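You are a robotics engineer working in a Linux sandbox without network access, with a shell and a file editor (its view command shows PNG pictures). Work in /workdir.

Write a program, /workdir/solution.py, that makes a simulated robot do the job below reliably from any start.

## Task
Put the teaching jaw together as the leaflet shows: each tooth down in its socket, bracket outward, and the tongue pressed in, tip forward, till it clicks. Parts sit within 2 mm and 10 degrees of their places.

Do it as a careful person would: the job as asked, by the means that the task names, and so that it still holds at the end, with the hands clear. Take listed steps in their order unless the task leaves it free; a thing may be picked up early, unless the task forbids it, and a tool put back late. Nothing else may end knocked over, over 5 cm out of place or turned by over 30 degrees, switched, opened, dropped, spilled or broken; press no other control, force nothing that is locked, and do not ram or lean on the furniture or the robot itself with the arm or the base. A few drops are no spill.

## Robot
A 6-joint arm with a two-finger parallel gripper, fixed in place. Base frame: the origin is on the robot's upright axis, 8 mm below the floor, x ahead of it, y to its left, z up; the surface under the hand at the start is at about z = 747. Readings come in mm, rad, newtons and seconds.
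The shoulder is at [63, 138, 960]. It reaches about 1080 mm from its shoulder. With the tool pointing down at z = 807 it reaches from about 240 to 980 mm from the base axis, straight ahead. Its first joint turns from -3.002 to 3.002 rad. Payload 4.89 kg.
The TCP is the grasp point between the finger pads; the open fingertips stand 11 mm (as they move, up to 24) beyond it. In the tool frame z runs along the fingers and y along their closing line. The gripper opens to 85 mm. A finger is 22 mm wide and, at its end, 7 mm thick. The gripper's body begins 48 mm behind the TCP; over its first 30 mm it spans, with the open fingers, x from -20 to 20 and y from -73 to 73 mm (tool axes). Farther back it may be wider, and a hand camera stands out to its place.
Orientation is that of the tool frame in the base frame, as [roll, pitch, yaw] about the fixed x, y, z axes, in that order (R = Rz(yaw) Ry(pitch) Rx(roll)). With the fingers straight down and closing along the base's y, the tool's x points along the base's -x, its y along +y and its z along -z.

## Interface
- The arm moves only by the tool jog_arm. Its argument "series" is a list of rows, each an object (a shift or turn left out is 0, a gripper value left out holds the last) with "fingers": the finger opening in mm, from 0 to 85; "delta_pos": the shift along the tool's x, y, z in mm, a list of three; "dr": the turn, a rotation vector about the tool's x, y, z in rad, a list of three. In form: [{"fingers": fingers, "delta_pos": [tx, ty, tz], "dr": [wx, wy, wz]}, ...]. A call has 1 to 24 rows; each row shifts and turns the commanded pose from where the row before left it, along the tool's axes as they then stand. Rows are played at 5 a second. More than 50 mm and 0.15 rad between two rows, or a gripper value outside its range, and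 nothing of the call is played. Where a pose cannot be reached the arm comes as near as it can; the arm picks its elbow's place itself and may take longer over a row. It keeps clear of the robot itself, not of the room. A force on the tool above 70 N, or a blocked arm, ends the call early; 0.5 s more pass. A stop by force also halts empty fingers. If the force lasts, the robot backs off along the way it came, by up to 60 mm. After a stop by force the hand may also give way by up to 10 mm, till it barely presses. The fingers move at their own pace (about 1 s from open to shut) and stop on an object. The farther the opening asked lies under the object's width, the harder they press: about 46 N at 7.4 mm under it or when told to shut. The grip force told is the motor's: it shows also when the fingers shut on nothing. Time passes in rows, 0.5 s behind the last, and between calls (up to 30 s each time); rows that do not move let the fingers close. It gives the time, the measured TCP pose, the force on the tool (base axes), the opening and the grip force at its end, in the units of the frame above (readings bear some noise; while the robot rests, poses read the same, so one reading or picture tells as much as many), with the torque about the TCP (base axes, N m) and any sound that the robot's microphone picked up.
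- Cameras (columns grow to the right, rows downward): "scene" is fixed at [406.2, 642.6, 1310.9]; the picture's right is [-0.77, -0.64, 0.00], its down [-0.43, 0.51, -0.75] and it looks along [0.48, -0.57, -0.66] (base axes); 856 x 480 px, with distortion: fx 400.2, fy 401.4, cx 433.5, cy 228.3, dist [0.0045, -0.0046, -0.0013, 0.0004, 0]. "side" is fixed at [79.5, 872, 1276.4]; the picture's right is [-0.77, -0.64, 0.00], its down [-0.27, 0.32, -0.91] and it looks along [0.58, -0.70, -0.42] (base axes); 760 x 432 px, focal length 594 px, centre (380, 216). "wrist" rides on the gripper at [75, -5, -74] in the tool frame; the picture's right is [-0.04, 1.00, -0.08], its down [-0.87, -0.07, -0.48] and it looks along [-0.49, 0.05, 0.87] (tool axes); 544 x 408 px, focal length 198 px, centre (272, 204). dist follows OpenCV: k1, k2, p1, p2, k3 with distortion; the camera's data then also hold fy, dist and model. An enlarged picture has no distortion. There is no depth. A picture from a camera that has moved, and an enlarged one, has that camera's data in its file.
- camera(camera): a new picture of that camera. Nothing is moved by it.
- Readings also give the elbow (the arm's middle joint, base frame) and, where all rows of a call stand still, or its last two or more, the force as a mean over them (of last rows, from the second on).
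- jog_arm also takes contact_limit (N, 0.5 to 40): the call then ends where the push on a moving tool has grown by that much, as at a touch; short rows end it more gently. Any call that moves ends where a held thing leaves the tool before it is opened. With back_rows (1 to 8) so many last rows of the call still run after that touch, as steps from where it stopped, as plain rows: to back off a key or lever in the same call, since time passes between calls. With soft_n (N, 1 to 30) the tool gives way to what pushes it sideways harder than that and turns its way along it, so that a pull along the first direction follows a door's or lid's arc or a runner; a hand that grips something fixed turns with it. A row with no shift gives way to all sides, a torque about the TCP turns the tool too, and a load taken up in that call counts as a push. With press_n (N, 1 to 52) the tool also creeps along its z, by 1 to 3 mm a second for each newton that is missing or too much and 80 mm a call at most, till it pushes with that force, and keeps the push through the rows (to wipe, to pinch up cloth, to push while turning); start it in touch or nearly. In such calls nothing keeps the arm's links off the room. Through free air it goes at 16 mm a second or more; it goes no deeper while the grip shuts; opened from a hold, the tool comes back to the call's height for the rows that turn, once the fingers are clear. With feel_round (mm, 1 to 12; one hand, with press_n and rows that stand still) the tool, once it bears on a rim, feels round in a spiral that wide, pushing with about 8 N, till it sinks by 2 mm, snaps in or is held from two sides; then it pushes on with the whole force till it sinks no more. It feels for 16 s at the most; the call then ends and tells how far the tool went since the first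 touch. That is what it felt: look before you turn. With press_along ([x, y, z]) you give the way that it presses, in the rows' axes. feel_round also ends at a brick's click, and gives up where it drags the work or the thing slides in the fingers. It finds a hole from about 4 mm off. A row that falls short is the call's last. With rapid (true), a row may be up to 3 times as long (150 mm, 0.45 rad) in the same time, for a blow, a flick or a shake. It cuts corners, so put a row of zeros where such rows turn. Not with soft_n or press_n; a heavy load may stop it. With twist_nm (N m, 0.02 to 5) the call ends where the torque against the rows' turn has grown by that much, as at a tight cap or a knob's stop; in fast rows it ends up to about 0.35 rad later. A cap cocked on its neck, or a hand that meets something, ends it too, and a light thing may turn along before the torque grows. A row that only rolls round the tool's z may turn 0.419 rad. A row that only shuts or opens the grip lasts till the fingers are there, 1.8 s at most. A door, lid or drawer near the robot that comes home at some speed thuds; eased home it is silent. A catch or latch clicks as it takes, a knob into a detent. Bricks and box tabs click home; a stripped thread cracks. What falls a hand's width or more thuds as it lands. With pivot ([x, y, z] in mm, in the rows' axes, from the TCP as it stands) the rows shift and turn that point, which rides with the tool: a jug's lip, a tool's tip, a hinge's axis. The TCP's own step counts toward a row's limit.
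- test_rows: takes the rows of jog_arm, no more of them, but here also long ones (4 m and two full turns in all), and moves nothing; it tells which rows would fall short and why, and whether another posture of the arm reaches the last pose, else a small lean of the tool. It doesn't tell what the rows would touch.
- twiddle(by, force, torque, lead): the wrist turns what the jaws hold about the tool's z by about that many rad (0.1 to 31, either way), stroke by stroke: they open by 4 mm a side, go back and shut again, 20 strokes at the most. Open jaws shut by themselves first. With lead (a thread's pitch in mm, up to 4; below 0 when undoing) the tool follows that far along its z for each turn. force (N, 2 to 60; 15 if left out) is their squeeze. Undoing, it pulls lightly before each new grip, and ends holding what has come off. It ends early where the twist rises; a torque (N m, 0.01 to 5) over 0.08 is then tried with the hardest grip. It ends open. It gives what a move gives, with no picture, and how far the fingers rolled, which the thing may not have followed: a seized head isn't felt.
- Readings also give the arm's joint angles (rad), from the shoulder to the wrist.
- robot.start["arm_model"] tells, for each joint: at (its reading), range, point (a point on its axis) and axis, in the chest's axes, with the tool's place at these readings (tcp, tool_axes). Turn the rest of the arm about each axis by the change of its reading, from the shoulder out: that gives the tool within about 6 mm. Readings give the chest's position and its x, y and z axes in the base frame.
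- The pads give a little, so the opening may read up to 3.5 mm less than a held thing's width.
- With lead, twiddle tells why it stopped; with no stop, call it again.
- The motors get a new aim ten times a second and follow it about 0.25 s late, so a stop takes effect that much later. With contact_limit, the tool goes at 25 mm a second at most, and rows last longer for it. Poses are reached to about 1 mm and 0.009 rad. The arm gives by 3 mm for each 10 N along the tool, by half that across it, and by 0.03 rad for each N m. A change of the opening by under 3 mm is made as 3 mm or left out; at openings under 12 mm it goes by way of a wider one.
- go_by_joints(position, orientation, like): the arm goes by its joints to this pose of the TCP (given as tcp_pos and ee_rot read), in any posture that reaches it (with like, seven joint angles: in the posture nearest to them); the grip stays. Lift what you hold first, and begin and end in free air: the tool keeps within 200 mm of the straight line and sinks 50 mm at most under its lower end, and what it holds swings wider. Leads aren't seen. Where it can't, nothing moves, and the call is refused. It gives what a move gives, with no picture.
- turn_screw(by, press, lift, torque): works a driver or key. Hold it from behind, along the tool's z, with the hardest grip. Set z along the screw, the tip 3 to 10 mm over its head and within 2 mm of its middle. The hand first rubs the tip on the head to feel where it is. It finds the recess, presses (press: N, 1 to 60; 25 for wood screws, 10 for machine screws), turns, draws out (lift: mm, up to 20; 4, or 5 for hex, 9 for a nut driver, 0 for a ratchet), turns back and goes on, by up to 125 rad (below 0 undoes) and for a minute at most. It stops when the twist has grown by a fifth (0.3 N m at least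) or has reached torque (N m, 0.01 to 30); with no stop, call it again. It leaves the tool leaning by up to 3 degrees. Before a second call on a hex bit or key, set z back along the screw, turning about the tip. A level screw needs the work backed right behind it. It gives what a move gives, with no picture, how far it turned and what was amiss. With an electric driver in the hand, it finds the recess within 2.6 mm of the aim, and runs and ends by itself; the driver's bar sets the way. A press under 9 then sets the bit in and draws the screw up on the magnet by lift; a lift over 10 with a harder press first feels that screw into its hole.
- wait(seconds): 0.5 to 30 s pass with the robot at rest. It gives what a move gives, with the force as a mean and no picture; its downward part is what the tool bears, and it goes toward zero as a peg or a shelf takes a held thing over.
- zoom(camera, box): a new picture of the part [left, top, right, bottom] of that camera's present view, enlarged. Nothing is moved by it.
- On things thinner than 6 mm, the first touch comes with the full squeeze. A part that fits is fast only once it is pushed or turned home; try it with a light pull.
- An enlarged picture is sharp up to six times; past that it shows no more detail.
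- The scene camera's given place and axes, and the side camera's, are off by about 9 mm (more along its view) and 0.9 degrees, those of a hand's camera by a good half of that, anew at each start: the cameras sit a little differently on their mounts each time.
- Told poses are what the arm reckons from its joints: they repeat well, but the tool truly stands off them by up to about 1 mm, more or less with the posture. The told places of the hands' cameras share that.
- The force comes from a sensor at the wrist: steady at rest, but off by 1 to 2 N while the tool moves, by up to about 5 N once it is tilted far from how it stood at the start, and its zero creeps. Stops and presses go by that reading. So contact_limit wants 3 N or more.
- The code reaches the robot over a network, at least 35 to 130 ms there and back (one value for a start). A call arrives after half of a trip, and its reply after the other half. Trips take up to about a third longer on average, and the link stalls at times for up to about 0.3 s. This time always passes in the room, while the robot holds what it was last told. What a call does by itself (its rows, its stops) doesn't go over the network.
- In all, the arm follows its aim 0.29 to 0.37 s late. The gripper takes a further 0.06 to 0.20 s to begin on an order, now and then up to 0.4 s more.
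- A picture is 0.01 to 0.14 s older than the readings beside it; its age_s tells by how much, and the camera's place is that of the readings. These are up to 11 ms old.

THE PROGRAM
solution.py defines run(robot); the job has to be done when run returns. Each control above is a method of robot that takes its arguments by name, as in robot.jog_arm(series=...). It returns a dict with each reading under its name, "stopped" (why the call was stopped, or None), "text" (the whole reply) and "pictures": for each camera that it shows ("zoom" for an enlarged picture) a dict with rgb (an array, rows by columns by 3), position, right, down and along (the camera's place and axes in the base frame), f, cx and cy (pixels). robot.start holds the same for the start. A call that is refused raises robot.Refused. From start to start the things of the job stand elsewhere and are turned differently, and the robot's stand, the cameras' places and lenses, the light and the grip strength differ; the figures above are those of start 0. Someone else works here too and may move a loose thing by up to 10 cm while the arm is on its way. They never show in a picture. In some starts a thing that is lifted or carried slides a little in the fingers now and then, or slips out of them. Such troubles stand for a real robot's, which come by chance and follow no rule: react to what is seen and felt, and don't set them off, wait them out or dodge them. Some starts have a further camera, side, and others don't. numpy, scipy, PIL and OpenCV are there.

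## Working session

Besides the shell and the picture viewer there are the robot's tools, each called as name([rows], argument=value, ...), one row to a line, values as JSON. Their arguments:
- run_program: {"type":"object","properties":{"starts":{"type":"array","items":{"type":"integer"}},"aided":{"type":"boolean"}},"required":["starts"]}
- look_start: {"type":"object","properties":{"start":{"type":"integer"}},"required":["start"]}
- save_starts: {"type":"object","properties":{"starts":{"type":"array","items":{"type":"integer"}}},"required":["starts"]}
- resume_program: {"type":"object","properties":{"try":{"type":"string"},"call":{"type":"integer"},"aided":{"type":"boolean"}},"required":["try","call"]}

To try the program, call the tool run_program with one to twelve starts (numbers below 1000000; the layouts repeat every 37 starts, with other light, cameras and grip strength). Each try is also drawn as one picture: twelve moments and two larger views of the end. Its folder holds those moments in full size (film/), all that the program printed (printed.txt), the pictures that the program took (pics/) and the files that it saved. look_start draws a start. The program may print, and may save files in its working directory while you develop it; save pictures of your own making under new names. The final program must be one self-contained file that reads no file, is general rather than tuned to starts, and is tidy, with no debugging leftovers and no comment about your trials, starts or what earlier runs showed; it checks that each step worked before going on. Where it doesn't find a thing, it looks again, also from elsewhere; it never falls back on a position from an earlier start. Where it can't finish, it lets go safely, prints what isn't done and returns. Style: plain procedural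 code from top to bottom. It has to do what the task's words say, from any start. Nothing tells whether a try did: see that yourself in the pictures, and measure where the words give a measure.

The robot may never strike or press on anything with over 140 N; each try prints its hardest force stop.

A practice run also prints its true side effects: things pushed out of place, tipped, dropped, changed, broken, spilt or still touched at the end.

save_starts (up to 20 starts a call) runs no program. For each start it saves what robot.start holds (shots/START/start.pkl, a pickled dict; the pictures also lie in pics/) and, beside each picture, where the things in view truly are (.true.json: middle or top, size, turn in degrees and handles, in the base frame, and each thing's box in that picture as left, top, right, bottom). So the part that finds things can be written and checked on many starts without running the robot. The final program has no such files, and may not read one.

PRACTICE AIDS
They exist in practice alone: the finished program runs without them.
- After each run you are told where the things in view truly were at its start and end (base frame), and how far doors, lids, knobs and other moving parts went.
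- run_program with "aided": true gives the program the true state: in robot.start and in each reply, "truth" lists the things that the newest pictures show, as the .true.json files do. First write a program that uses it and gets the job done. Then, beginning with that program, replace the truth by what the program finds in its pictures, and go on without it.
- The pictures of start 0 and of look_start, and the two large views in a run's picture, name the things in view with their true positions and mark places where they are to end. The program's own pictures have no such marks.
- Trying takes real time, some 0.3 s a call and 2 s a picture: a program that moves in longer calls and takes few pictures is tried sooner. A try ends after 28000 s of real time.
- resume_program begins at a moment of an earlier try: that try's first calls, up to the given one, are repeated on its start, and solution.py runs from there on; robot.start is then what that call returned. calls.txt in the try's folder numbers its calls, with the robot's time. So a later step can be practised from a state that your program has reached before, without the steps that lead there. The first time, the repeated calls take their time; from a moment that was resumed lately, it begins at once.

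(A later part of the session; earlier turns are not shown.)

```bash
cd /workdir && cat src/p1_geom.py src/p2_parts.py src/p3_arm.py
```

```text
"""Put the teaching jaw together: the teeth from the back to the front, then the tongue.

The hand camera is calibrated on the jaw's sockets. Every part is then measured by fitting
its shape to pictures: where it rests, in the fingers, and at last in its seat.
Lengths are in mm, angles in rad, poses are 4 x 4 matrices in the base frame.
"""
from types import SimpleNamespace as Record

import cv2
import numpy as np
from scipy.ndimage import gaussian_filter
from scipy.optimize import least_squares, minimize
from scipy.spatial.transform import Rotation

S = Record()  # what is known of the robot and the table at present


class Setback(Exception):
    """A step did not work out."""


# ---------------------------------------------------------------- geometry

UP = np.array([0.0, 0.0, 1.0])
DOWN = np.diag([-1.0, 1.0, -1.0])  # the tool's axes with the fingers straight down


def norm(v):
    return np.linalg.norm(v, axis=-1)


def unit(v):
    v = np.asarray(v, float)
    return v / np.maximum(norm(v), 1e-9)[..., None]


def wrap(angle):
    return (angle + np.pi) % (2 * np.pi) - np.pi


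def heading(v):
    return np.arctan2(v[1], v[0])


def flat(angle):
    return np.array([np.cos(angle), np.sin(angle), 0.0])


def rot(v):
    v = np.array(v, float)
    return cv2.Rodrigues(v)[0] if v.ndim == 1 else Rotation.from_rotvec(v).as_matrix()


def rot_x(angle):
    return rot(np.multiply.outer(angle, [1, 0, 0]))


def rot_y(angle):
    return rot(np.multiply.outer(angle, [0, 1, 0]))


def rot_z(angle):
    return rot(np.multiply.outer(angle, [0, 0, 1]))


def turn_of(R):
    return Rotation.from_matrix(R).as_rotvec()


def swing(a, b):
    """The least turn that takes direction a to direction b."""
    axis = np.cross(a, b)
    return rot(unit(axis) * np.arctan2(norm(axis), np.sum(a * b, -1))[..., None])


def pose(R, p):
    R, p = np.asarray(R), np.asarray(p)
    T = np.zeros(np.broadcast_shapes(R.shape[:-2], p.shape[:-1]) + (4, 4))
    T[..., :3, :3], T[..., :3, 3], T[..., 3, 3] = R, p, 1
    return T


def moved(T, shift):
    return pose(T[..., :3, :3], T[..., :3, 3] + shift)


def inv(T):
    return np.linalg.inv(T)


def apply(T, points):
    """Points given in the frame T (or in each of a stack of frames), in the outer frame."""
    shift = T[:3, 3] if T.ndim == 2 else T[:, None, :3, 3]
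    return np.asarray(points, float) @ np.swapaxes(T[..., :3, :3], -1, -2) + shift


def oval(a, b, power, count=24):
    """A level ring of points between an ellipse (power 2) and a rectangle."""
    t = np.linspace(0, 2 * np.pi, count, endpoint=False)
    r = (abs(np.cos(t)) ** power + abs(np.sin(t)) ** power) ** (-1 / power)
    return np.column_stack([a * r * np.cos(t), b * r * np.sin(t), 0 * t])


def grid(*axes):
    return np.stack(np.meshgrid(*axes, indexing="ij"), -1).reshape(-1, len(axes)).astype(float)


# ---------------------------------------------------------------- the kit

# The parts at full size, in the leaflet's order. A part's frame has z up and its origin
# where the root begins; the bracket, or the tongue's tip, is toward -y.
# crown rings: z, half width, front, back, squareness; root rings: z, half width, half depth.
KIT = {
    "small molar": dict(
        crown=[(0, 11.9, -11.4, 11.4, 3), (3.8, 13.1, -12.9, 12.9, 3.6),
               (8.9, 14.6, -13.8, 13.8, 3.4), (14.2, 15, -13.7, 13.6, 3.1),
               (18.1, 13.9, -12.6, 12.4, 3.3), (21.4, 11.7, -10.8, 10.5, 4.5),
               (23.9, 8.4, -7.6, 7.4, 4)],
        root=[(0, 11.9, 11.4), (-8, 10, 10), (-26.6, 6.3, 3)], squareness=3,
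        bracket=(-15.6, 11.3)),
    "large molar": dict(
        crown=[(0, 14.1, -13.1, 13.1, 3), (2.4, 14.7, -14.6, 14.6, 3.7),
               (8.1, 17.3, -15.8, 15.8, 3.2), (14.3, 17.5, -15.8, 15.8, 3.1),
               (18.2, 16.5, -14.3, 14.2, 3.4), (22.2, 13.8, -12.5, 12.1, 4.3),
               (24.7, 9.9, -8.3, 7.8, 3.7)],
        root=[(0, 14.1, 13.1), (-8.2, 11.6, 11.7), (-26.5, 7.4, 3.3)], squareness=3,
        bracket=(-17.4, 11)),
    "premolar": dict(
        crown=[(0, 7.7, -9.9, 9.9, 2.2), (3.4, 9, -12, 12, 2.2), (8.7, 9.8, -12.4, 12.4, 2.4),
               (16.4, 10.8, -11.7, 11.7, 2.3), (19.5, 10.1, -11.2, 11.1, 2.2),
               (23.7, 6, -10.1, 9.9, 2.5), (26.3, 1.1, -8.3, 8.3, 3.4)],
        root=[(0, 7.7, 9.9), (-24.5, 3.7, 5.2), (-26.8, 1.9, 2.6)], squareness=2.2,
        bracket=(-13.8, 12.1)),
    "canine": dict(
        crown=[(0, 7.4, -9.6, 9.6, 2.2), (5.1, 9.3, -11.4, 11.4, 2.1),
               (12.1, 10.1, -11.2, 11.2, 2.1), (18.8, 10.8, -10.3, 9.3, 2),
               (24.7, 9.8, -8.6, 6.1, 2.1), (29.7, 6.6, -6.7, 2.7, 2.2),
               (34.6, 1.3, -4.4, -1.8, 2.2)],
        root=[(0, 7.4, 9.6), (-24.9, 4, 5), (-27.3, 1, 1.3)], squareness=2.2,
        bracket=(-13.1, 15.7)),
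    "incisor": dict(
        crown=[(0, 5.4, -8, 8, 2.2), (3.9, 6, -9.6, 9.5, 2.5), (10.5, 6.9, -8.9, 9.1, 2.5),
               (14.6, 7.3, -8.2, 7.8, 3.3), (20.5, 8.2, -6.8, 4.6, 2.8),
               (26.2, 8.4, -4.8, 0.8, 3.4), (28.8, 7.9, -3.9, -1.2, 3.4)],
        root=[(0, 5.4, 8), (-24.4, 3.1, 4.3), (-26.8, 1.2, 2)], squareness=2.2,
        bracket=(-11.1, 13)),
    "tongue": dict(
        crown=[(0, 23.6, -45.5, 46, 2.4), (3, 25.3, -47, 47.3, 2.3), (9, 25.8, -47.6, 47.7, 2.3),
               (15, 25.7, -47, 47, 2.3), (19.9, 24.2, -43.4, 44.5, 2.3),
               (24.9, 19.9, -24, 34.6, 2.4), (27.5, 11, 0, 25, 2.3)],
        root=[(0, 7.6, 19), (-11.8, 6.3, 17.5)], squareness=5, flare=0.0064),
}

# One half of the arch, in the jaw's frame (z = 0 at the sockets' rims):
# part, x, y, turn in degrees, the rim's half width, half depth and squareness.
SOCKETS = [("incisor", 9.62, -70.70, 11.4, 7.0, 9.4, 2.2),
           ("incisor", 27.44, -63.40, 31.9, 7.0, 9.4, 2.2),
           ("canine", 43.84, -49.30, 47.4, 9.2, 10.9, 2.1),
           ("premolar", 57.67, -29.75, 60.0, 9.2, 11.3, 2.2),
           ("premolar", 67.74, -7.98, 69.5, 9.2, 11.3, 2.2),
           ("large molar", 76.12, 21.57, 78.3, 15.3, 14.25, 3.0),
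           ("small molar", 80.45, 56.15, 87.1, 13.25, 12.6, 3.0)]
JAW_HEIGHT, MOUTH_DEPTH, CHAMFER = 51.8, 17.0, 1.23
SEATS = [Record(kind=kind, T=pose(rot_z(side * np.radians(turn)), [side * x, y, 0]), rim=rim)
         for kind, x, y, turn, *rim in SOCKETS for side in (1, -1)]
SEATS.append(Record(kind="tongue", T=moved(np.eye(4), [0, 27.8, -16.3]), rim=(9.7, 21.05, 4.5)))
RACK_HEIGHT = 35.7
TOLERANCE, TURN_TOLERANCE, ARM_ERROR = 1.8, np.radians(10), 1.0
LEAFLET_SIZE, LEAFLET_LEAN = np.array([400.0, 285.0]), np.radians(30)
CROWN, ROOT, BRACKET, FLESH = range(4)  # the colours that are told apart


def skin_of(rings):
    """Points about 2 mm apart in height on the surface through the rings."""
    bands = [np.linspace(a, b, int(abs(b[0, 2] - a[0, 2]) / 2.5) + 1, endpoint=False)
             for a, b in zip(rings, rings[1:])]
    return np.vstack(bands + [rings[-1:]]).reshape(-1, 3)


def model_of(crown, root, squareness, bracket=None, flare=0):
    """A part at this kit's size: the convex pieces that a camera sees, and its skin."""
    count = 32 if bracket else 64
    crown = np.array([oval(a, (back - front) / 2, power, count) + [0, (front + back) / 2, z]
                      for z, a, front, back, power in crown])
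    crown[..., 0] *= 1 + flare * crown[..., 1]
    crown *= S.size
    root = S.size * np.array([oval(a, b, squareness, 32) + z * UP for z, a, b in root])
    pieces, upper = {FLESH: np.vstack(crown)}, skin_of(crown)
    if bracket:
        plate = oval(5.1, 5.1, 3.5, 16)[:, [0, 2, 1]] + [0, *bracket]
        pieces = {CROWN: np.vstack(crown), ROOT: np.vstack(root),
                  BRACKET: S.size * np.vstack([plate + [0, 0.2, 0], plate + [0, 1.5, 0]])}
        upper = np.vstack([upper, pieces[BRACKET]])
    top = crown[-1, 0, 2]
    return Record(pieces=pieces, crown=upper, skin=np.vstack([upper, skin_of(root)]), top=top,
                  middle=0.45 * top * UP, depth=-root[-1, 0, 2], view=45 if bracket else 72)


def rims(inset=0.0, depth=0.0, count=24):
    """The rims of all seats, in the jaw's frame."""
    return S.size * np.array([
        apply(s.T, oval(s.rim[0] - inset, s.rim[1] - inset, s.rim[2], count) - depth * UP)
        for s in SEATS])


def arch(front, rear, back, z):
    """A line round the arch, `front` to `rear` outside the sockets' middles."""
    half = [[x, y, z] + out * flat(np.radians(turn - 90))
            for out, (_, x, y, turn, *_) in zip(np.linspace(front, rear, 7), SOCKETS)]
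    half = np.array(half + [[half[-1][0], back, z]])
    return apply(S.jaw, S.size * np.vstack([half[::-1] * [-1, 1, 1], half]))


def gum_hull():
    return np.vstack([arch(17, 22, 80, -41), arch(12, 17, 76, -3)])


def seat_pose(seat):
    T = SEATS[seat].T
    return S.jaw @ pose(T[:3, :3], S.size * T[:3, 3])


def empty_seats(kind=None):
    taken = [part.seat for part in S.parts]
    return [i for i, seat in enumerate(SEATS) if i not in taken and kind in (None, seat.kind)]


def middle_of(part):
    return apply(part.T, S.models[part.kind].middle)


def loose(kind=None):
    return [part for part in S.parts if part.seat is None and kind in (None, part.kind)]


def bare_skin(kind, T):
    """The points of a part's skin that are not down in a hole."""
    return apply(T, S.models[kind].crown if sunk(kind, T) else S.models[kind].skin)


def other_than(part):
    return [other for other in S.parts if other is not part]


# ---------------------------------------------------------------- the arm's shape

UPPER_ARM, FOREARM, SIDESTEP, WRIST, HAND = 425.0, 392.0, 134.0, 100.0, 242.0
JOINT_LIMITS = np.array([(-2.5, -0.9, 0.11, -1.1, 0.3, -3), (2.5, 1.75, 2.75, 4.7, 2.84, 3)])
CRUISE = 100.0  # height over the table that clears everything but the leaflet


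def tool_at(q):
    """The tool's pose for each row of six joint angles."""
    base = rot_z(q[:, 0])
    upper, fore = base @ rot_y(q[:, 1]), base @ rot_y(q[:, 1] + q[:, 2])
    wrist = fore @ rot_y(-q[:, 3])
    R = wrist @ rot_x(np.pi / 2 - q[:, 4]) @ rot_z(-q[:, 5]) @ DOWN
    return pose(R, S.shoulder + UPPER_ARM * upper[..., 2] + FOREARM * fore[..., 2]
                + SIDESTEP * base[..., 1] + WRIST * wrist[..., 0] + HAND * R[..., 2])


def joints_for(Ts):
    """Joint angles for a stack of tool poses; one out of reach has a straight elbow."""
    R = Ts[:, :3, :3]
    p = Ts[:, :3, 3] - HAND * R[..., 2] - S.shoulder
    base = heading(p.T) - np.arcsin(SIDESTEP / np.maximum(norm(p[:, :2]), SIDESTEP))
    back = rot_z(-base)
    R, p = back @ R, np.einsum("nij,nj->ni", back, p)
    pitch, side = np.arctan2(-R[:, 0, 2], -R[:, 2, 2]), np.arcsin(R[:, 1, 2].clip(-1, 1))
    out, up = p[:, 0] - WRIST * np.cos(pitch), p[:, 2] + WRIST * np.sin(pitch)
    bend = (out ** 2 + up ** 2 - UPPER_ARM ** 2 - FOREARM ** 2) / (2 * UPPER_ARM * FOREARM)
    elbow = np.arccos(bend.clip(-1, 1))
    lift = np.arctan2(out, up) - np.arctan2(np.sin(elbow), UPPER_ARM / FOREARM + np.cos(elbow))
    rest = rot_x(-side) @ rot_y(-pitch) @ R @ DOWN
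    return np.column_stack([base, lift, elbow, lift + elbow - pitch, np.pi / 2 - side,
                            -heading(rest[:, :, 0].T)])


def reachable(Ts):
    q = joints_for(Ts)
    return np.all((q > JOINT_LIMITS[0]) & (q < JOINT_LIMITS[1]), 1) & (Ts[:, 2, 2] < -0.2)


def tip_reach(opening):
    """How far the fingertips stand beyond the TCP."""
    return np.interp(opening, [0, 20, 30, 55, 70, 85], [24.3, 24.4, 23.9, 20.3, 16.5, 11])


# Balls (x, y, z, radius) that outline a finger, from the middle of its tip's inner edge.
FINGER = np.vstack([
    grid([-8.5, -4, 0, 4, 8.5], [0, 7], [0], [0]),
    grid([-11, 11], [0, 7], [-2.5, -6, -10, -15, -21, -28, -35], [0]),
    grid([-8, 0, 8], [13], [-7, -14, -24], [0]),
    grid([-16, 0, 16], [3, 12], [-42], [4]),
    grid([-11, 11], [20], [-44], [4]),
    grid([-11, 0, 11], [29], [-49], [4]),
    grid([-14, 14], [2, 28], [-62], [7])])
PALM = np.vstack([
    grid([0], [-50, 0, 50], [-72], [24]), [(-40, 0, -100, 20)],
    grid([0], [0], [-125, -160], [42]), grid([0], [0], [-200, -250], [52])])


def arm_balls(Ts, opening, every=1):
    """Centres and radii of balls that outline the hand, the wrist and the forearm."""
    opening = np.broadcast_to(opening, len(Ts))
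    shift = np.column_stack([0 * opening, opening / 2, tip_reach(opening), 0 * opening])
    finger = FINGER[::every] + shift[:, None]
    camera = [[*apply(S.eye, [0, 0, -16]), 23], [55, 0, -125, 20]]
    fixed = np.tile(np.vstack([PALM, camera]), (len(Ts), 1, 1))
    hand = np.hstack([finger, finger * [-1, -1, 1, 1], fixed])
    q = joints_for(Ts)
    base = rot_z(q[:, 0])
    fore = (base @ rot_y(q[:, 1] + q[:, 2]))[..., 2]
    end = S.shoulder + UPPER_ARM * (base @ rot_y(q[:, 1]))[..., 2] + FOREARM * fore
    arm = [end + d * base[..., 1] for d in (SIDESTEP, 86, 38, -10)]
    arm += [end - d * fore for d in (55, 110, 180)]
    arm.append(1.25 * arm[0] - 0.25 * (Ts[:, :3, 3] - HAND * Ts[:, :3, 2]))
    return (np.hstack([apply(Ts, hand[..., :3]), np.stack(arm, 1)]),
            np.r_[hand[0, :, 3], [43] * len(arm)])


def leaflet_gap(centres, radii):
    """How far each set of balls is from the leaflet."""
    if S.leaflet is None:
        return np.full(centres.shape[:-2], np.inf)
    p = apply(inv(S.leaflet.T), centres)
    width, height = LEAFLET_SIZE * S.leaflet.size
    out = np.stack([-p[..., 0], abs(p[..., 1]) - width / 2 - 5, p[..., 2] - height - 5], -1)
    return (norm(np.maximum(out, 0)) - radii).min(-1)


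def headroom(Ts):
    """By how much the arm and its load are in free air at each pose."""
    centres, radii = arm_balls(Ts, S.opening if S.held else 55, 4)
    if S.held:
        load = apply(Ts @ S.in_hand, S.models[S.held.kind].skin[::-13])
        centres, radii = np.hstack([centres, load]), np.r_[radii, np.zeros(load.shape[1])]
    lowest = (centres[..., 2] - radii).min(1)
    return np.minimum(lowest - S.table - CRUISE, leaflet_gap(centres, radii) - 35)


# ---------------------------------------------------------------- moving

def note(reply):
    R = Rotation.from_euler("xyz", reply["ee_rot"]).as_matrix()
    S.tool = pose(R, reply["tcp_pos"])
    S.opening, S.force = reply["opening"], np.array(reply["force"])
    S.clicked = S.clicked or "snap" in str(reply.get("heard"))
    if S.held:
        S.held.T = S.tool @ S.in_hand


def play(rows, **guard):
    """Plays rows; tells whether a touch that was asked for ended them."""
    for i in range(0, len(rows), 24):
        try:
            reply = S.robot.jog_arm(series=rows[i:i + 24], **guard)
        except S.robot.Refused as refusal:
            raise Setback(f"a move was refused: {refusal}")
        note(reply)
        stop = reply["stopped"]
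        if stop and guard and "left the tool" not in stop:
            return True
        if stop:
            raise Setback(stop)
    return False


def rows_through(path):
    rows = []
    for a, b in zip(path, path[1:]):
        step = inv(a) @ b
        rows.append({"delta_pos": step[:3, 3].tolist(), "dr": turn_of(step[:3, :3]).tolist()})
    return rows


def line(a, b, step):
    """Poses along the straight way from a to b."""
    shift, turn = b[:3, 3] - a[:3, 3], turn_of(b[:3, :3] @ a[:3, :3].T)
    t = np.linspace(0, 1, int(max(norm(shift) / step, norm(turn) / 0.1)) + 2)[:, None]
    return pose(rot(t * turn) @ a[:3, :3], a[:3, 3] + t * shift)


def sweep(a, b):
    """Poses on the way from a to b on which all joints turn evenly."""
    qa, qb = joints_for(np.array([a, b]))
    fine = tool_at(np.linspace(qa, qb, 21))
    steps = inv(fine[:-1]) @ fine[1:]
    count = 20 * max(norm(steps[:, :3, 3]).max() / (35 if S.held else 46),
                     norm(turn_of(steps[:, :3, :3])).max() / 0.14)
    return tool_at(np.linspace(qa, qb, int(count) + 2))


def glide(T, step=15, **guard):
    return play(rows_through(line(S.tool, T, step)), **guard)


def raised(T, height):
    """The pose that much higher, drawn in as far as the arm's reach demands."""
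    inward = flat(heading(S.shoulder - T[:3, 3]))
    Ts = moved(T, height * UP + np.arange(0, 300, 2)[:, None] * inward)
    return Ts[np.argmax(joints_for(Ts)[:, 2] > 0.1)]


def rise(height):
    glide(raised(S.tool, height))


def travel(T, fingers=None):
    """Goes up into free air, over, and down to the pose."""
    ends = np.array([S.tool, T])
    for extra in (0, 15, 35, 60, 100, 150, 220):
        a, b = (raised(end, max(extra - room, 0)) for end, room in zip(ends, headroom(ends)))
        way = sweep(a, b)
        if headroom(way).min() > -8:
            break
    else:
        raise Setback("there is no free way for the arm")
    over = rows_through(way)
    if fingers is not None:
        over[0]["fingers"] = float(min(fingers, 85))
    pause = rows_through([T, T])
    play(rows_through(line(S.tool, a, 30)) + over + pause + rows_through(line(b, T, 30)))
    miss = norm(S.tool[:3, 3] - T[:3, 3])
    if miss > 12:
        raise Setback(f"the arm fell {miss:.0f} mm short of its aim")


def set_fingers(opening):
    play([{"fingers": float(np.clip(opening, 0, 85))}])
```

```bash
cd /workdir && cat src/p4_pics.py src/p5_jaw.py src/p6_room.py
```

```text
# ---------------------------------------------------------------- pictures

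def told_pose(shot):
    return pose(np.column_stack([shot["right"], shot["down"], shot["along"]]), shot["position"])


def camera_of(pic):
    return pic.told @ S.mount


def project(pic, points):
    seen = apply(inv(camera_of(pic)), points)
    return seen[..., :2] / np.maximum(seen[..., 2:], 5) * pic.f + pic.centre


def sample(image, pixels):
    """The image's values at the pixels, NaN outside it."""
    at = pixels.reshape(-1, pixels.shape[-2], 2).astype(np.float32)
    values = cv2.remap(image, at, None, cv2.INTER_LINEAR, borderValue=(np.nan,) * 4)
    return values.reshape(pixels.shape[:-1] + image.shape[2:])


def fill_hull(image, points, value):
    hull = cv2.convexHull(np.round(16 * points).astype(np.int32))
    cv2.fillConvexPoly(image, hull, float(value), shift=4)


def contours(mask):
    return cv2.findContours(mask, cv2.RETR_EXTERNAL, cv2.CHAIN_APPROX_SIMPLE)[0]


def covered(pic, solids, margin=2):
    """The pixels that convex solids, each given by its points, cover."""
    mask = np.zeros(pic.light.shape, np.uint8)
    for points in solids:
        fill_hull(mask, project(pic, points), 1)
    return cv2.dilate(mask, None, iterations=margin) > 0


def develop(shot):
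    """A picture as logarithms of brightness, redness and blueness, NaN behind the fingers."""
    logs = np.log(cv2.GaussianBlur(shot["rgb"].astype(np.float32), (0, 0), 0.7) + 8)
    pic = Record(told=told_pose(shot), f=shot["f"], light=logs[..., 1].copy(),
                 centre=np.array([shot["cx"], shot["cy"]]) - 0.5,
                 hue=logs[..., ::2] - logs[..., 1:2])
    inner, tip = S.opening / 2, tip_reach(S.opening)
    hand = [grid([-12, 12], [inner - 0.5, inner + 8], [tip + 1, tip - 40]),
            grid([-9, 9], [inner + 5, inner + 14], [tip - 6, tip - 40]),
            np.vstack([grid([-20, 20], [inner - 1, inner + 32], [tip - 38]),
                       grid([-21, 21], [0, 70], [-52, -80])])]
    solids = [apply(S.tool, box * [1, side, 1]) for box in hand for side in (1, -1)]
    pic.light[covered(pic, solids)] = np.nan
    return pic


def photo(point, half):
    """An enlarged picture of all that is within `half` of the point."""
    lens = S.lens
    size = np.array(lens["rgb"].shape[1::-1])
    seen = apply(inv(S.tool @ S.eye @ S.mount), point)
    span = np.clip(lens["f"] * half / seen[2] / size[1], 1 / 12, 1 / 2) * size
    middle = np.clip(lens["f"] * seen[:2] / seen[2] + [lens["cx"], lens["cy"]], span, size - span)
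    box = np.round(np.r_[middle - span, middle + span]).astype(int).tolist()
    return develop(S.robot.zoom(camera="wrist", box=box)["pictures"]["zoom"])


def look(point, half, side=UP, distance=170, roll=None, hiding=None):
    """Takes the camera where it sees the point from about that side, and takes a picture.

    roll is the last joint's angle, where that matters. With hiding, a map of heights,
    it seeks a free line of sight other than the present one.
    """
    side = unit(side)
    sides = unit(side + grid(*[[-0.9, -0.5, -0.2, 0, 0.2, 0.5, 0.9]] * 2, [0]))
    astray = 5 * norm(sides - side)
    if hiding is not None:
        rays = np.arange(12, 150, 6)[:, None, None] * sides
        rays = rays + (point + oval(12, 12, 2, 6))[:, None, None]
        hit = (height_at(hiding, rays) > rays[..., 2]) | (leaflet_gap(rays[..., None, :], 3) < 0)
        astray += 5 * (hit.any(1) + 2 * hit.mean(1)).mean(0)
        astray += 4 * ramp(norm(sides - unit((S.tool @ S.eye)[:3, 3] - point)), 0.45, 0)
    options = grid(range(len(sides)), np.arange(-3, 3.2, 0.35), [0.12, 0.3],
                   [-0.4, 0, 0.4] if roll is None else [0], [0, 25, 60, 120])
    which, yaw, low, across, farther = options.T
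    which = which.astype(int)
    aim = unit(np.column_stack([-low - 0.2 * half / distance, across, np.ones_like(low)]))
    R = rot_z(yaw) @ DOWN
    R = swing(np.einsum("nij,nj->ni", R, aim), -sides[which]) @ R
    Ts = pose(R, point + (distance + farther)[:, None] * sides[which] - R @ S.eye[:3, 3])
    rolls, now = joints_for(Ts)[:, 5], joints_for(S.tool[None])[0, 5]
    cost = (astray[which] + 4 * (1 + R[:, 2, 2]) + farther / 60 + 2 * abs(across) * half / distance
            + (0.35 * abs(rolls - now) if roll is None else abs(rolls - roll)))
    order = np.argsort(cost)
    order = order[reachable(Ts[order])]
    for batch in np.array_split(order, 20):
        free = batch[headroom(Ts[batch]) > 0] if len(batch) else []
        if len(free):
            travel(Ts[free[0]], None if S.held else 55)
            return photo(point, half)
    raise Setback("the camera cannot get a view of a place")


def ramp(x, zero, one):
    return np.clip((x - zero) / (one - zero), 0, 1)


def typical_hue(pic):
    return np.median(pic.hue[::4, ::4], (0, 1))


def redness(pic):
    return ramp(pic.hue[..., 0] - typical_hue(pic)[0], 0.15, 0.35).astype(np.float32)


# ---------------------------------------------------------------- finding the jaw

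def match_jaw(pic, jaw, reach, step, turns=(0,), sizes=(1,)):
    """Searches round a pose for where the empty seats look dark and the filled ones bright.

    Gives the mean contrast there, and the pose, scaled by the size that suits best.
    """
    edge = 1 + 0.8 * step
    bright, dark = rims(0.8 - edge, count=8), rims(0.8 + edge, count=8)
    for seat in (part.seat for part in S.parts if part.seat is not None):
        bright[seat] = dark[seat] + 14 * UP
        dark[seat] += 28 * SEATS[seat].T[:3, 1]
    shifts = grid(*[np.arange(-reach, reach + 0.1, step)] * 2, [0])
    best = (-1, jaw)
    for turn, size in grid(turns, sizes):
        T = jaw @ pose(size * rot_z(turn), 0 * UP)
        a, b = (sample(pic.light, project(pic, apply(T, np.vstack(p)) + shifts[:, None]))
                for p in (bright, dark))
        contrast = np.nansum((a - b).clip(-0.4, 0.4), 1) / (np.isfinite(a - b).sum(1) + 10)
        if contrast.max() > best[0]:
            best = (contrast.max(), moved(T, shifts[contrast.argmax()]))
    return best


def rim_edges(pic, jaw, reach):
    """Points on the open seats' rims, the pixels where they show, and the rims' normals."""
    outer, inner, around, within = (project(pic, apply(jaw, rims(*where)))
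                                    for where in ((0, 0), (CHAMFER, CHAMFER), (-1.5, 0), (3, 0)))
    along = np.roll(outer, -1, 1) - np.roll(outer, 1, 1)
    normal = unit(along[..., ::-1] * [-1, 1])
    offsets = np.linspace(-reach, reach, 31) * pic.f / norm(camera_of(pic)[:3, 3] - jaw[:3, 3])

    def rise_at(pixels):
        a, b = (sample(pic.light, pixels[:, :, None] + (offsets + d)[:, None] * normal[:, :, None])
                for d in (0.6, -0.6))
        return a - b

    shows = (np.sum((outer - inner) * normal, -1) > 0)[..., None]
    merit = np.sqrt(abs(rise_at(outer))) + shows * np.sqrt(np.maximum(rise_at(inner), 0))
    hollow = (sample(pic.light, around) - sample(pic.light, within) > 0.1).mean(1) > 0.5
    good = (merit.max(-1) > 0.35) & (hollow & np.isin(range(len(SEATS)), empty_seats()))[:, None]
    return rims()[good], (outer + offsets[merit.argmax(-1)][..., None] * normal)[good], normal[good]


def fit_jaw(pics, jaw, calibrate):
    """Fits the jaw's pose to its rims; to calibrate, also its size and the camera's mount."""
    mount = S.mount
    stiffness = np.r_[[0.01] * 5 + [0.25] * 6 if calibrate else [2] * 3 + [100] * 8,
                      [5] * 3 * len(pics)]
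    x = np.zeros(len(stiffness))

    def poses(x):
        S.mount = mount @ pose(rot(x[8:11] / 500), x[5:8])
        T = jaw @ pose((1 + x[4] / 100) * rot_z(x[2] / 100), x[[0, 1, 3]])
        return T, [moved(T, sag) for sag in x[11:].reshape(-1, 3)]

    def misfit(x):
        off = np.concatenate([np.sum((project(pic, apply(T, points)) - pixels) * normals, 1)
                              for pic, T, (points, pixels, normals) in zip(pics, poses(x)[1], seen)])
        return np.r_[off / (1 + (off / 0.7) ** 2) ** 0.25, stiffness * x]

    for search, reach in ((24 if calibrate else 4, 2.5), (3, 1.8), (1, 1.2), (0, 0.8), (0, 0.8)):
        seen = [rim_edges(pic, match_jaw(pic, T, search, 1)[1], reach)
                for pic, T in zip(pics, poses(x)[1])]
        x = least_squares(misfit, x, max_nfev=12).x
    T = poses(x)[0]
    if min(match_jaw(pic, T, 0, 1)[0] for pic in pics) < 0.12:
        S.mount = mount
        return False
    S.jaw, S.size = pose(T[:3, :3] / T[2, 2], T[:3, 3]), S.size * T[2, 2]
    S.table = S.jaw[2, 3] - JAW_HEIGHT * S.size
    for part in S.parts:
        part.T = part.T if part.seat is None else seat_pose(part.seat)
    return True


def spot_jaw(pic):
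    """The middle of the largest red patch at the jaw's height, if it is as large as the jaw."""
    cells = grid(np.arange(250, 1100, 5), np.arange(-800, 900, 5), [S.table + 40]).reshape(170, -1, 3)
    share = cv2.GaussianBlur(np.nan_to_num(sample(redness(pic), project(pic, cells))), (0, 0), 11)
    return cells.reshape(-1, 3)[share.argmax()] if share.max() > 0.5 else None


def fit_leaflet(pics, guesses):
    """Fits the leaflet's stand (x, y, turn, size) to its edges and its nine red drawings."""
    panels = grid([0], [-130, 0, 130], [45, 122, 205])[:, None]
    pairs = [[np.vstack(panels + oval(a, b, 2, 8)[:, [2, 0, 1]]) for a, b in ((17, 11), (48, 37))],
             [np.vstack([np.vstack([grid([0], np.arange(-180, 181, 40), [d]),
                                    grid([0], [d - 200, 200 - d], [15, 35, 240, 270])])
                         for d in way * np.array([1.5, 3, 7])]) for way in (1, -1)]]
    colours = [[redness(pic), ramp((pic.hue - typical_hue(pic)) @ np.float32([1, -1]), 0, 0.15)]
               + 0 * pic.light for pic in pics]

    def frames(v):
        return pose(rot_z(v[:, 2] / 200) @ rot_y(LEAFLET_LEAN), v[:, :3] * [1, 1, 0] + S.table * UP)

    def contrast(v):
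        T, total = frames(v), -((v[:, 3] - 200) / 80) ** 2
        T[:, :3, :3] *= v[:, 3, None, None] / 200
        for k, pair in enumerate(pairs):
            a, b = (np.array([sample(colour[k], project(pic, apply(T, points)))
                              for pic, colour in zip(pics, colours)]) for points in pair)
            total += np.nansum(a - b, (0, 2)) / np.maximum(np.isfinite(a - b).sum((0, 2)), 60)
        return total

    first = guesses[contrast(guesses).argmax()]
    for spread in (8, -5, 2):
        best = minimize(lambda v: -contrast(v[None])[0], first, method="Nelder-Mead",
                        options={"initial_simplex": first + spread * np.eye(5, 4, -1), "xatol": 0.2})
        first = best.x
    if best.fun < -0.6:
        S.leaflet = Record(fit=first, T=frames(first[None])[0], size=first[3] / 200)
    return best.fun < -0.6


def find_jaw():
    """Finds the jaw and the leaflet; the first time it also calibrates the camera."""
    first, ahead = S.jaw is None, heading(S.tool[:3, 3])
    stands = grid(np.arange(20, 420, 9), np.arange(-300, 300, 16), np.arange(-105, 106, 15), [200])
    for turn in (0.15, 0.5, -0.3, 0.9, -0.8, 0):
        out = flat(ahead + turn)
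        spot = spot_jaw(look(760 * out + (S.table + 40) * UP, 400, UP - 0.7 * out, 500))
        if spot is None:
            continue
        S.fronts = [look(spot + [220, 0, 40], 330, [-0.9, 0, 1], 520, roll) for roll in (-1.3, 1.3)]
        if not fit_leaflet(S.fronts, stands + [*spot[:2], 0, 0]):
            continue
        spot[2] = S.table + JAW_HEIGHT * S.size
        pics = [look(spot, 125, distance=330)]
        contrast, jaw = match_jaw(pics[0], moved(np.eye(4), spot), 36, 3, np.arange(0, 6.28, 0.07),
                                  (0.88, 0.94, 1, 1.06, 1.12) if first else (1,))
        if contrast < 0.15:
            continue
        jaw = match_jaw(pics[0], jaw, 3, 1, np.arange(-4, 5) / 100,
                        np.arange(96, 105) / 100 if first else (1,))[1]
        views = [([0, 0.7, 1], 190, 1.2), ([-0.7, 0, 1], 200, 0), ([0, -0.7, 1], 190, -1.2),
                 ([0.4, -0.2, 1], 200, -2.2), ([0, 0.7, 1], 220, -1.2)]
        pics += [look(jaw[:3, 3], 115, *view) for view in views[:5 * first]]
        if fit_jaw(pics, jaw, first):
            return
    raise Setback("the jaw and its leaflet are nowhere to be seen")


# ---------------------------------------------------------------- a map of the table

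MAP_SHAPE = (900, 1200)  # cells of 1 mm along x and y


def cells_of(points):
    """Rows and columns of the map."""
    at = np.round(points[..., :2] - S.corner[:2]).astype(int)
    return at[..., 0].clip(0, MAP_SHAPE[0] - 1), at[..., 1].clip(0, MAP_SHAPE[1] - 1)


def on_map(points):
    return (points - S.corner)[:, 1::-1]


def height_at(heights, points):
    return S.table + heights[cells_of(points)]


def height_map(parts):
    """How high the racks, the jaw and these parts stand over each cell of the table."""
    heights = np.zeros(MAP_SHAPE, np.float32)
    for rack in S.racks:
        fill_hull(heights, on_map(rack), RACK_HEIGHT * S.size)
    for outline in (arch(28, 31.6, 94, -41), arch(22, 27, 85, -30), arch(19, 24, 83, -12),
                    arch(16, 21, 81, 0), arch(-17, -22, 81, -MOUTH_DEPTH)):
        fill_hull(heights, on_map(outline), outline[0, 2] - S.table)
    for part in parts:
        skin, own = apply(part.T, S.models[part.kind].skin), np.zeros_like(heights)
        for z in np.arange(skin[:, 2].max(), skin[:, 2].min(), -2)[::-1]:
            fill_hull(own, on_map(skin[skin[:, 2] > z - 2]), z - S.table)
        np.maximum(heights, own, out=heights)
    return heights


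def room_map(parts):
    """For levels 2 mm apart: how far each cell is from whatever reaches that level."""
    heights = height_map(parts)
    levels = np.arange(1, min(heights.max(), 130) + 2.5, 2)
    return np.array([cv2.convertScaleAbs(cv2.distanceTransform(
        (heights < z).astype(np.uint8), cv2.DIST_L2, 5).clip(0, 100), alpha=2) for z in levels])


def clearance(room, Ts, opening):
    """The gap that is left beside the hand and the arm at each pose; below 0 they collide."""
    gaps, within = np.full(len(Ts), -1.0), reachable(Ts)
    if within.any():
        centres, radii = arm_balls(Ts[within], np.broadcast_to(opening, len(Ts))[within])
        over = centres[..., 2] - radii - S.table
        level = ((over - 1.5) // 2).astype(int).clip(0, len(room) - 1)
        beside = room[(level, *cells_of(centres))] / 2 - 0.5 - 1.1 * radii
        gap = np.minimum(beside.min(1), leaflet_gap(centres, 1.2 * radii) - 2)
        gaps[within] = np.where((over - 0.15 * radii).min(1) > 0.3, gap, -1)
    return gaps


def from_above(pics, masks, height):
    """What each picture's mask shows at that height over each cell of the map."""
    cells = grid(*map(range, MAP_SHAPE), [height]).reshape(*MAP_SHAPE, 3) + S.corner
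    return [sample(mask.astype(np.float32), project(pic, cells)) for pic, mask in zip(pics, masks)]


def rack_coloured(hues):
    red, blue = np.moveaxis(hues - S.table_hue, -1, 0)
    return np.maximum(blue, 0) - red > 0.32


def map_racks(pics):
    """Finds the racks: blue or green blocks of the right size."""
    masks, top = [], RACK_HEIGHT * S.size
    for pic in pics:
        mask = rack_coloured(pic.hue).astype(np.uint8)
        cv2.drawContours(mask, contours(mask), -1, 1, -1)
        hidden = cv2.dilate(redness(pic).round(), None, iterations=2) > mask
        masks.append(np.where(hidden | np.isnan(pic.light), np.nan, mask - 0.5))
    votes = np.nan_to_num(from_above(pics, masks, top - 3) + from_above(pics, masks, 2))
    solid = (votes.clip(0, 1).sum(0) + 4 * votes.clip(-1, 0).sum(0) > 0).astype(np.uint8)
    disc = cv2.getStructuringElement(cv2.MORPH_ELLIPSE, (21, 21))
    for outline in contours(cv2.morphologyEx(solid, cv2.MORPH_OPEN, disc)):
        box = cv2.minAreaRect(outline)
        square = cv2.contourArea(cv2.convexHull(outline)) > 0.85 * np.prod(box[1])
        if square and 90 < min(box[1]) < 175 and 170 < max(box[1]) < 300:
            rack = np.c_[cv2.boxPoints(box)[:, ::-1], [top] * 4] + S.corner
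            S.racks = [old for old in S.racks if norm(old.mean(0) - rack.mean(0)) > 130] + [rack]


def learn_colours(pics):
    """Takes this light's colours from the racks and the teeth in them."""
    blues, whites = [], []
    for rack in S.racks:
        hues = np.vstack([pic.hue[covered(pic, [rack], 0) & np.isfinite(pic.light)]
                          for pic in pics])
        red = hues[:, 0] - S.table_hue[0]
        blues.append(np.percentile(hues[rack_coloured(hues), 1], 80))
        whites += list(hues[(red > 0.03) & (red < 0.25)])
    S.white = np.median(whites, 0) if len(whites) > 500 else S.table_hue + [0.1, -0.12]
    S.rack_blue = max(blues, default=S.white[1] + 0.5) - S.white[1]
```

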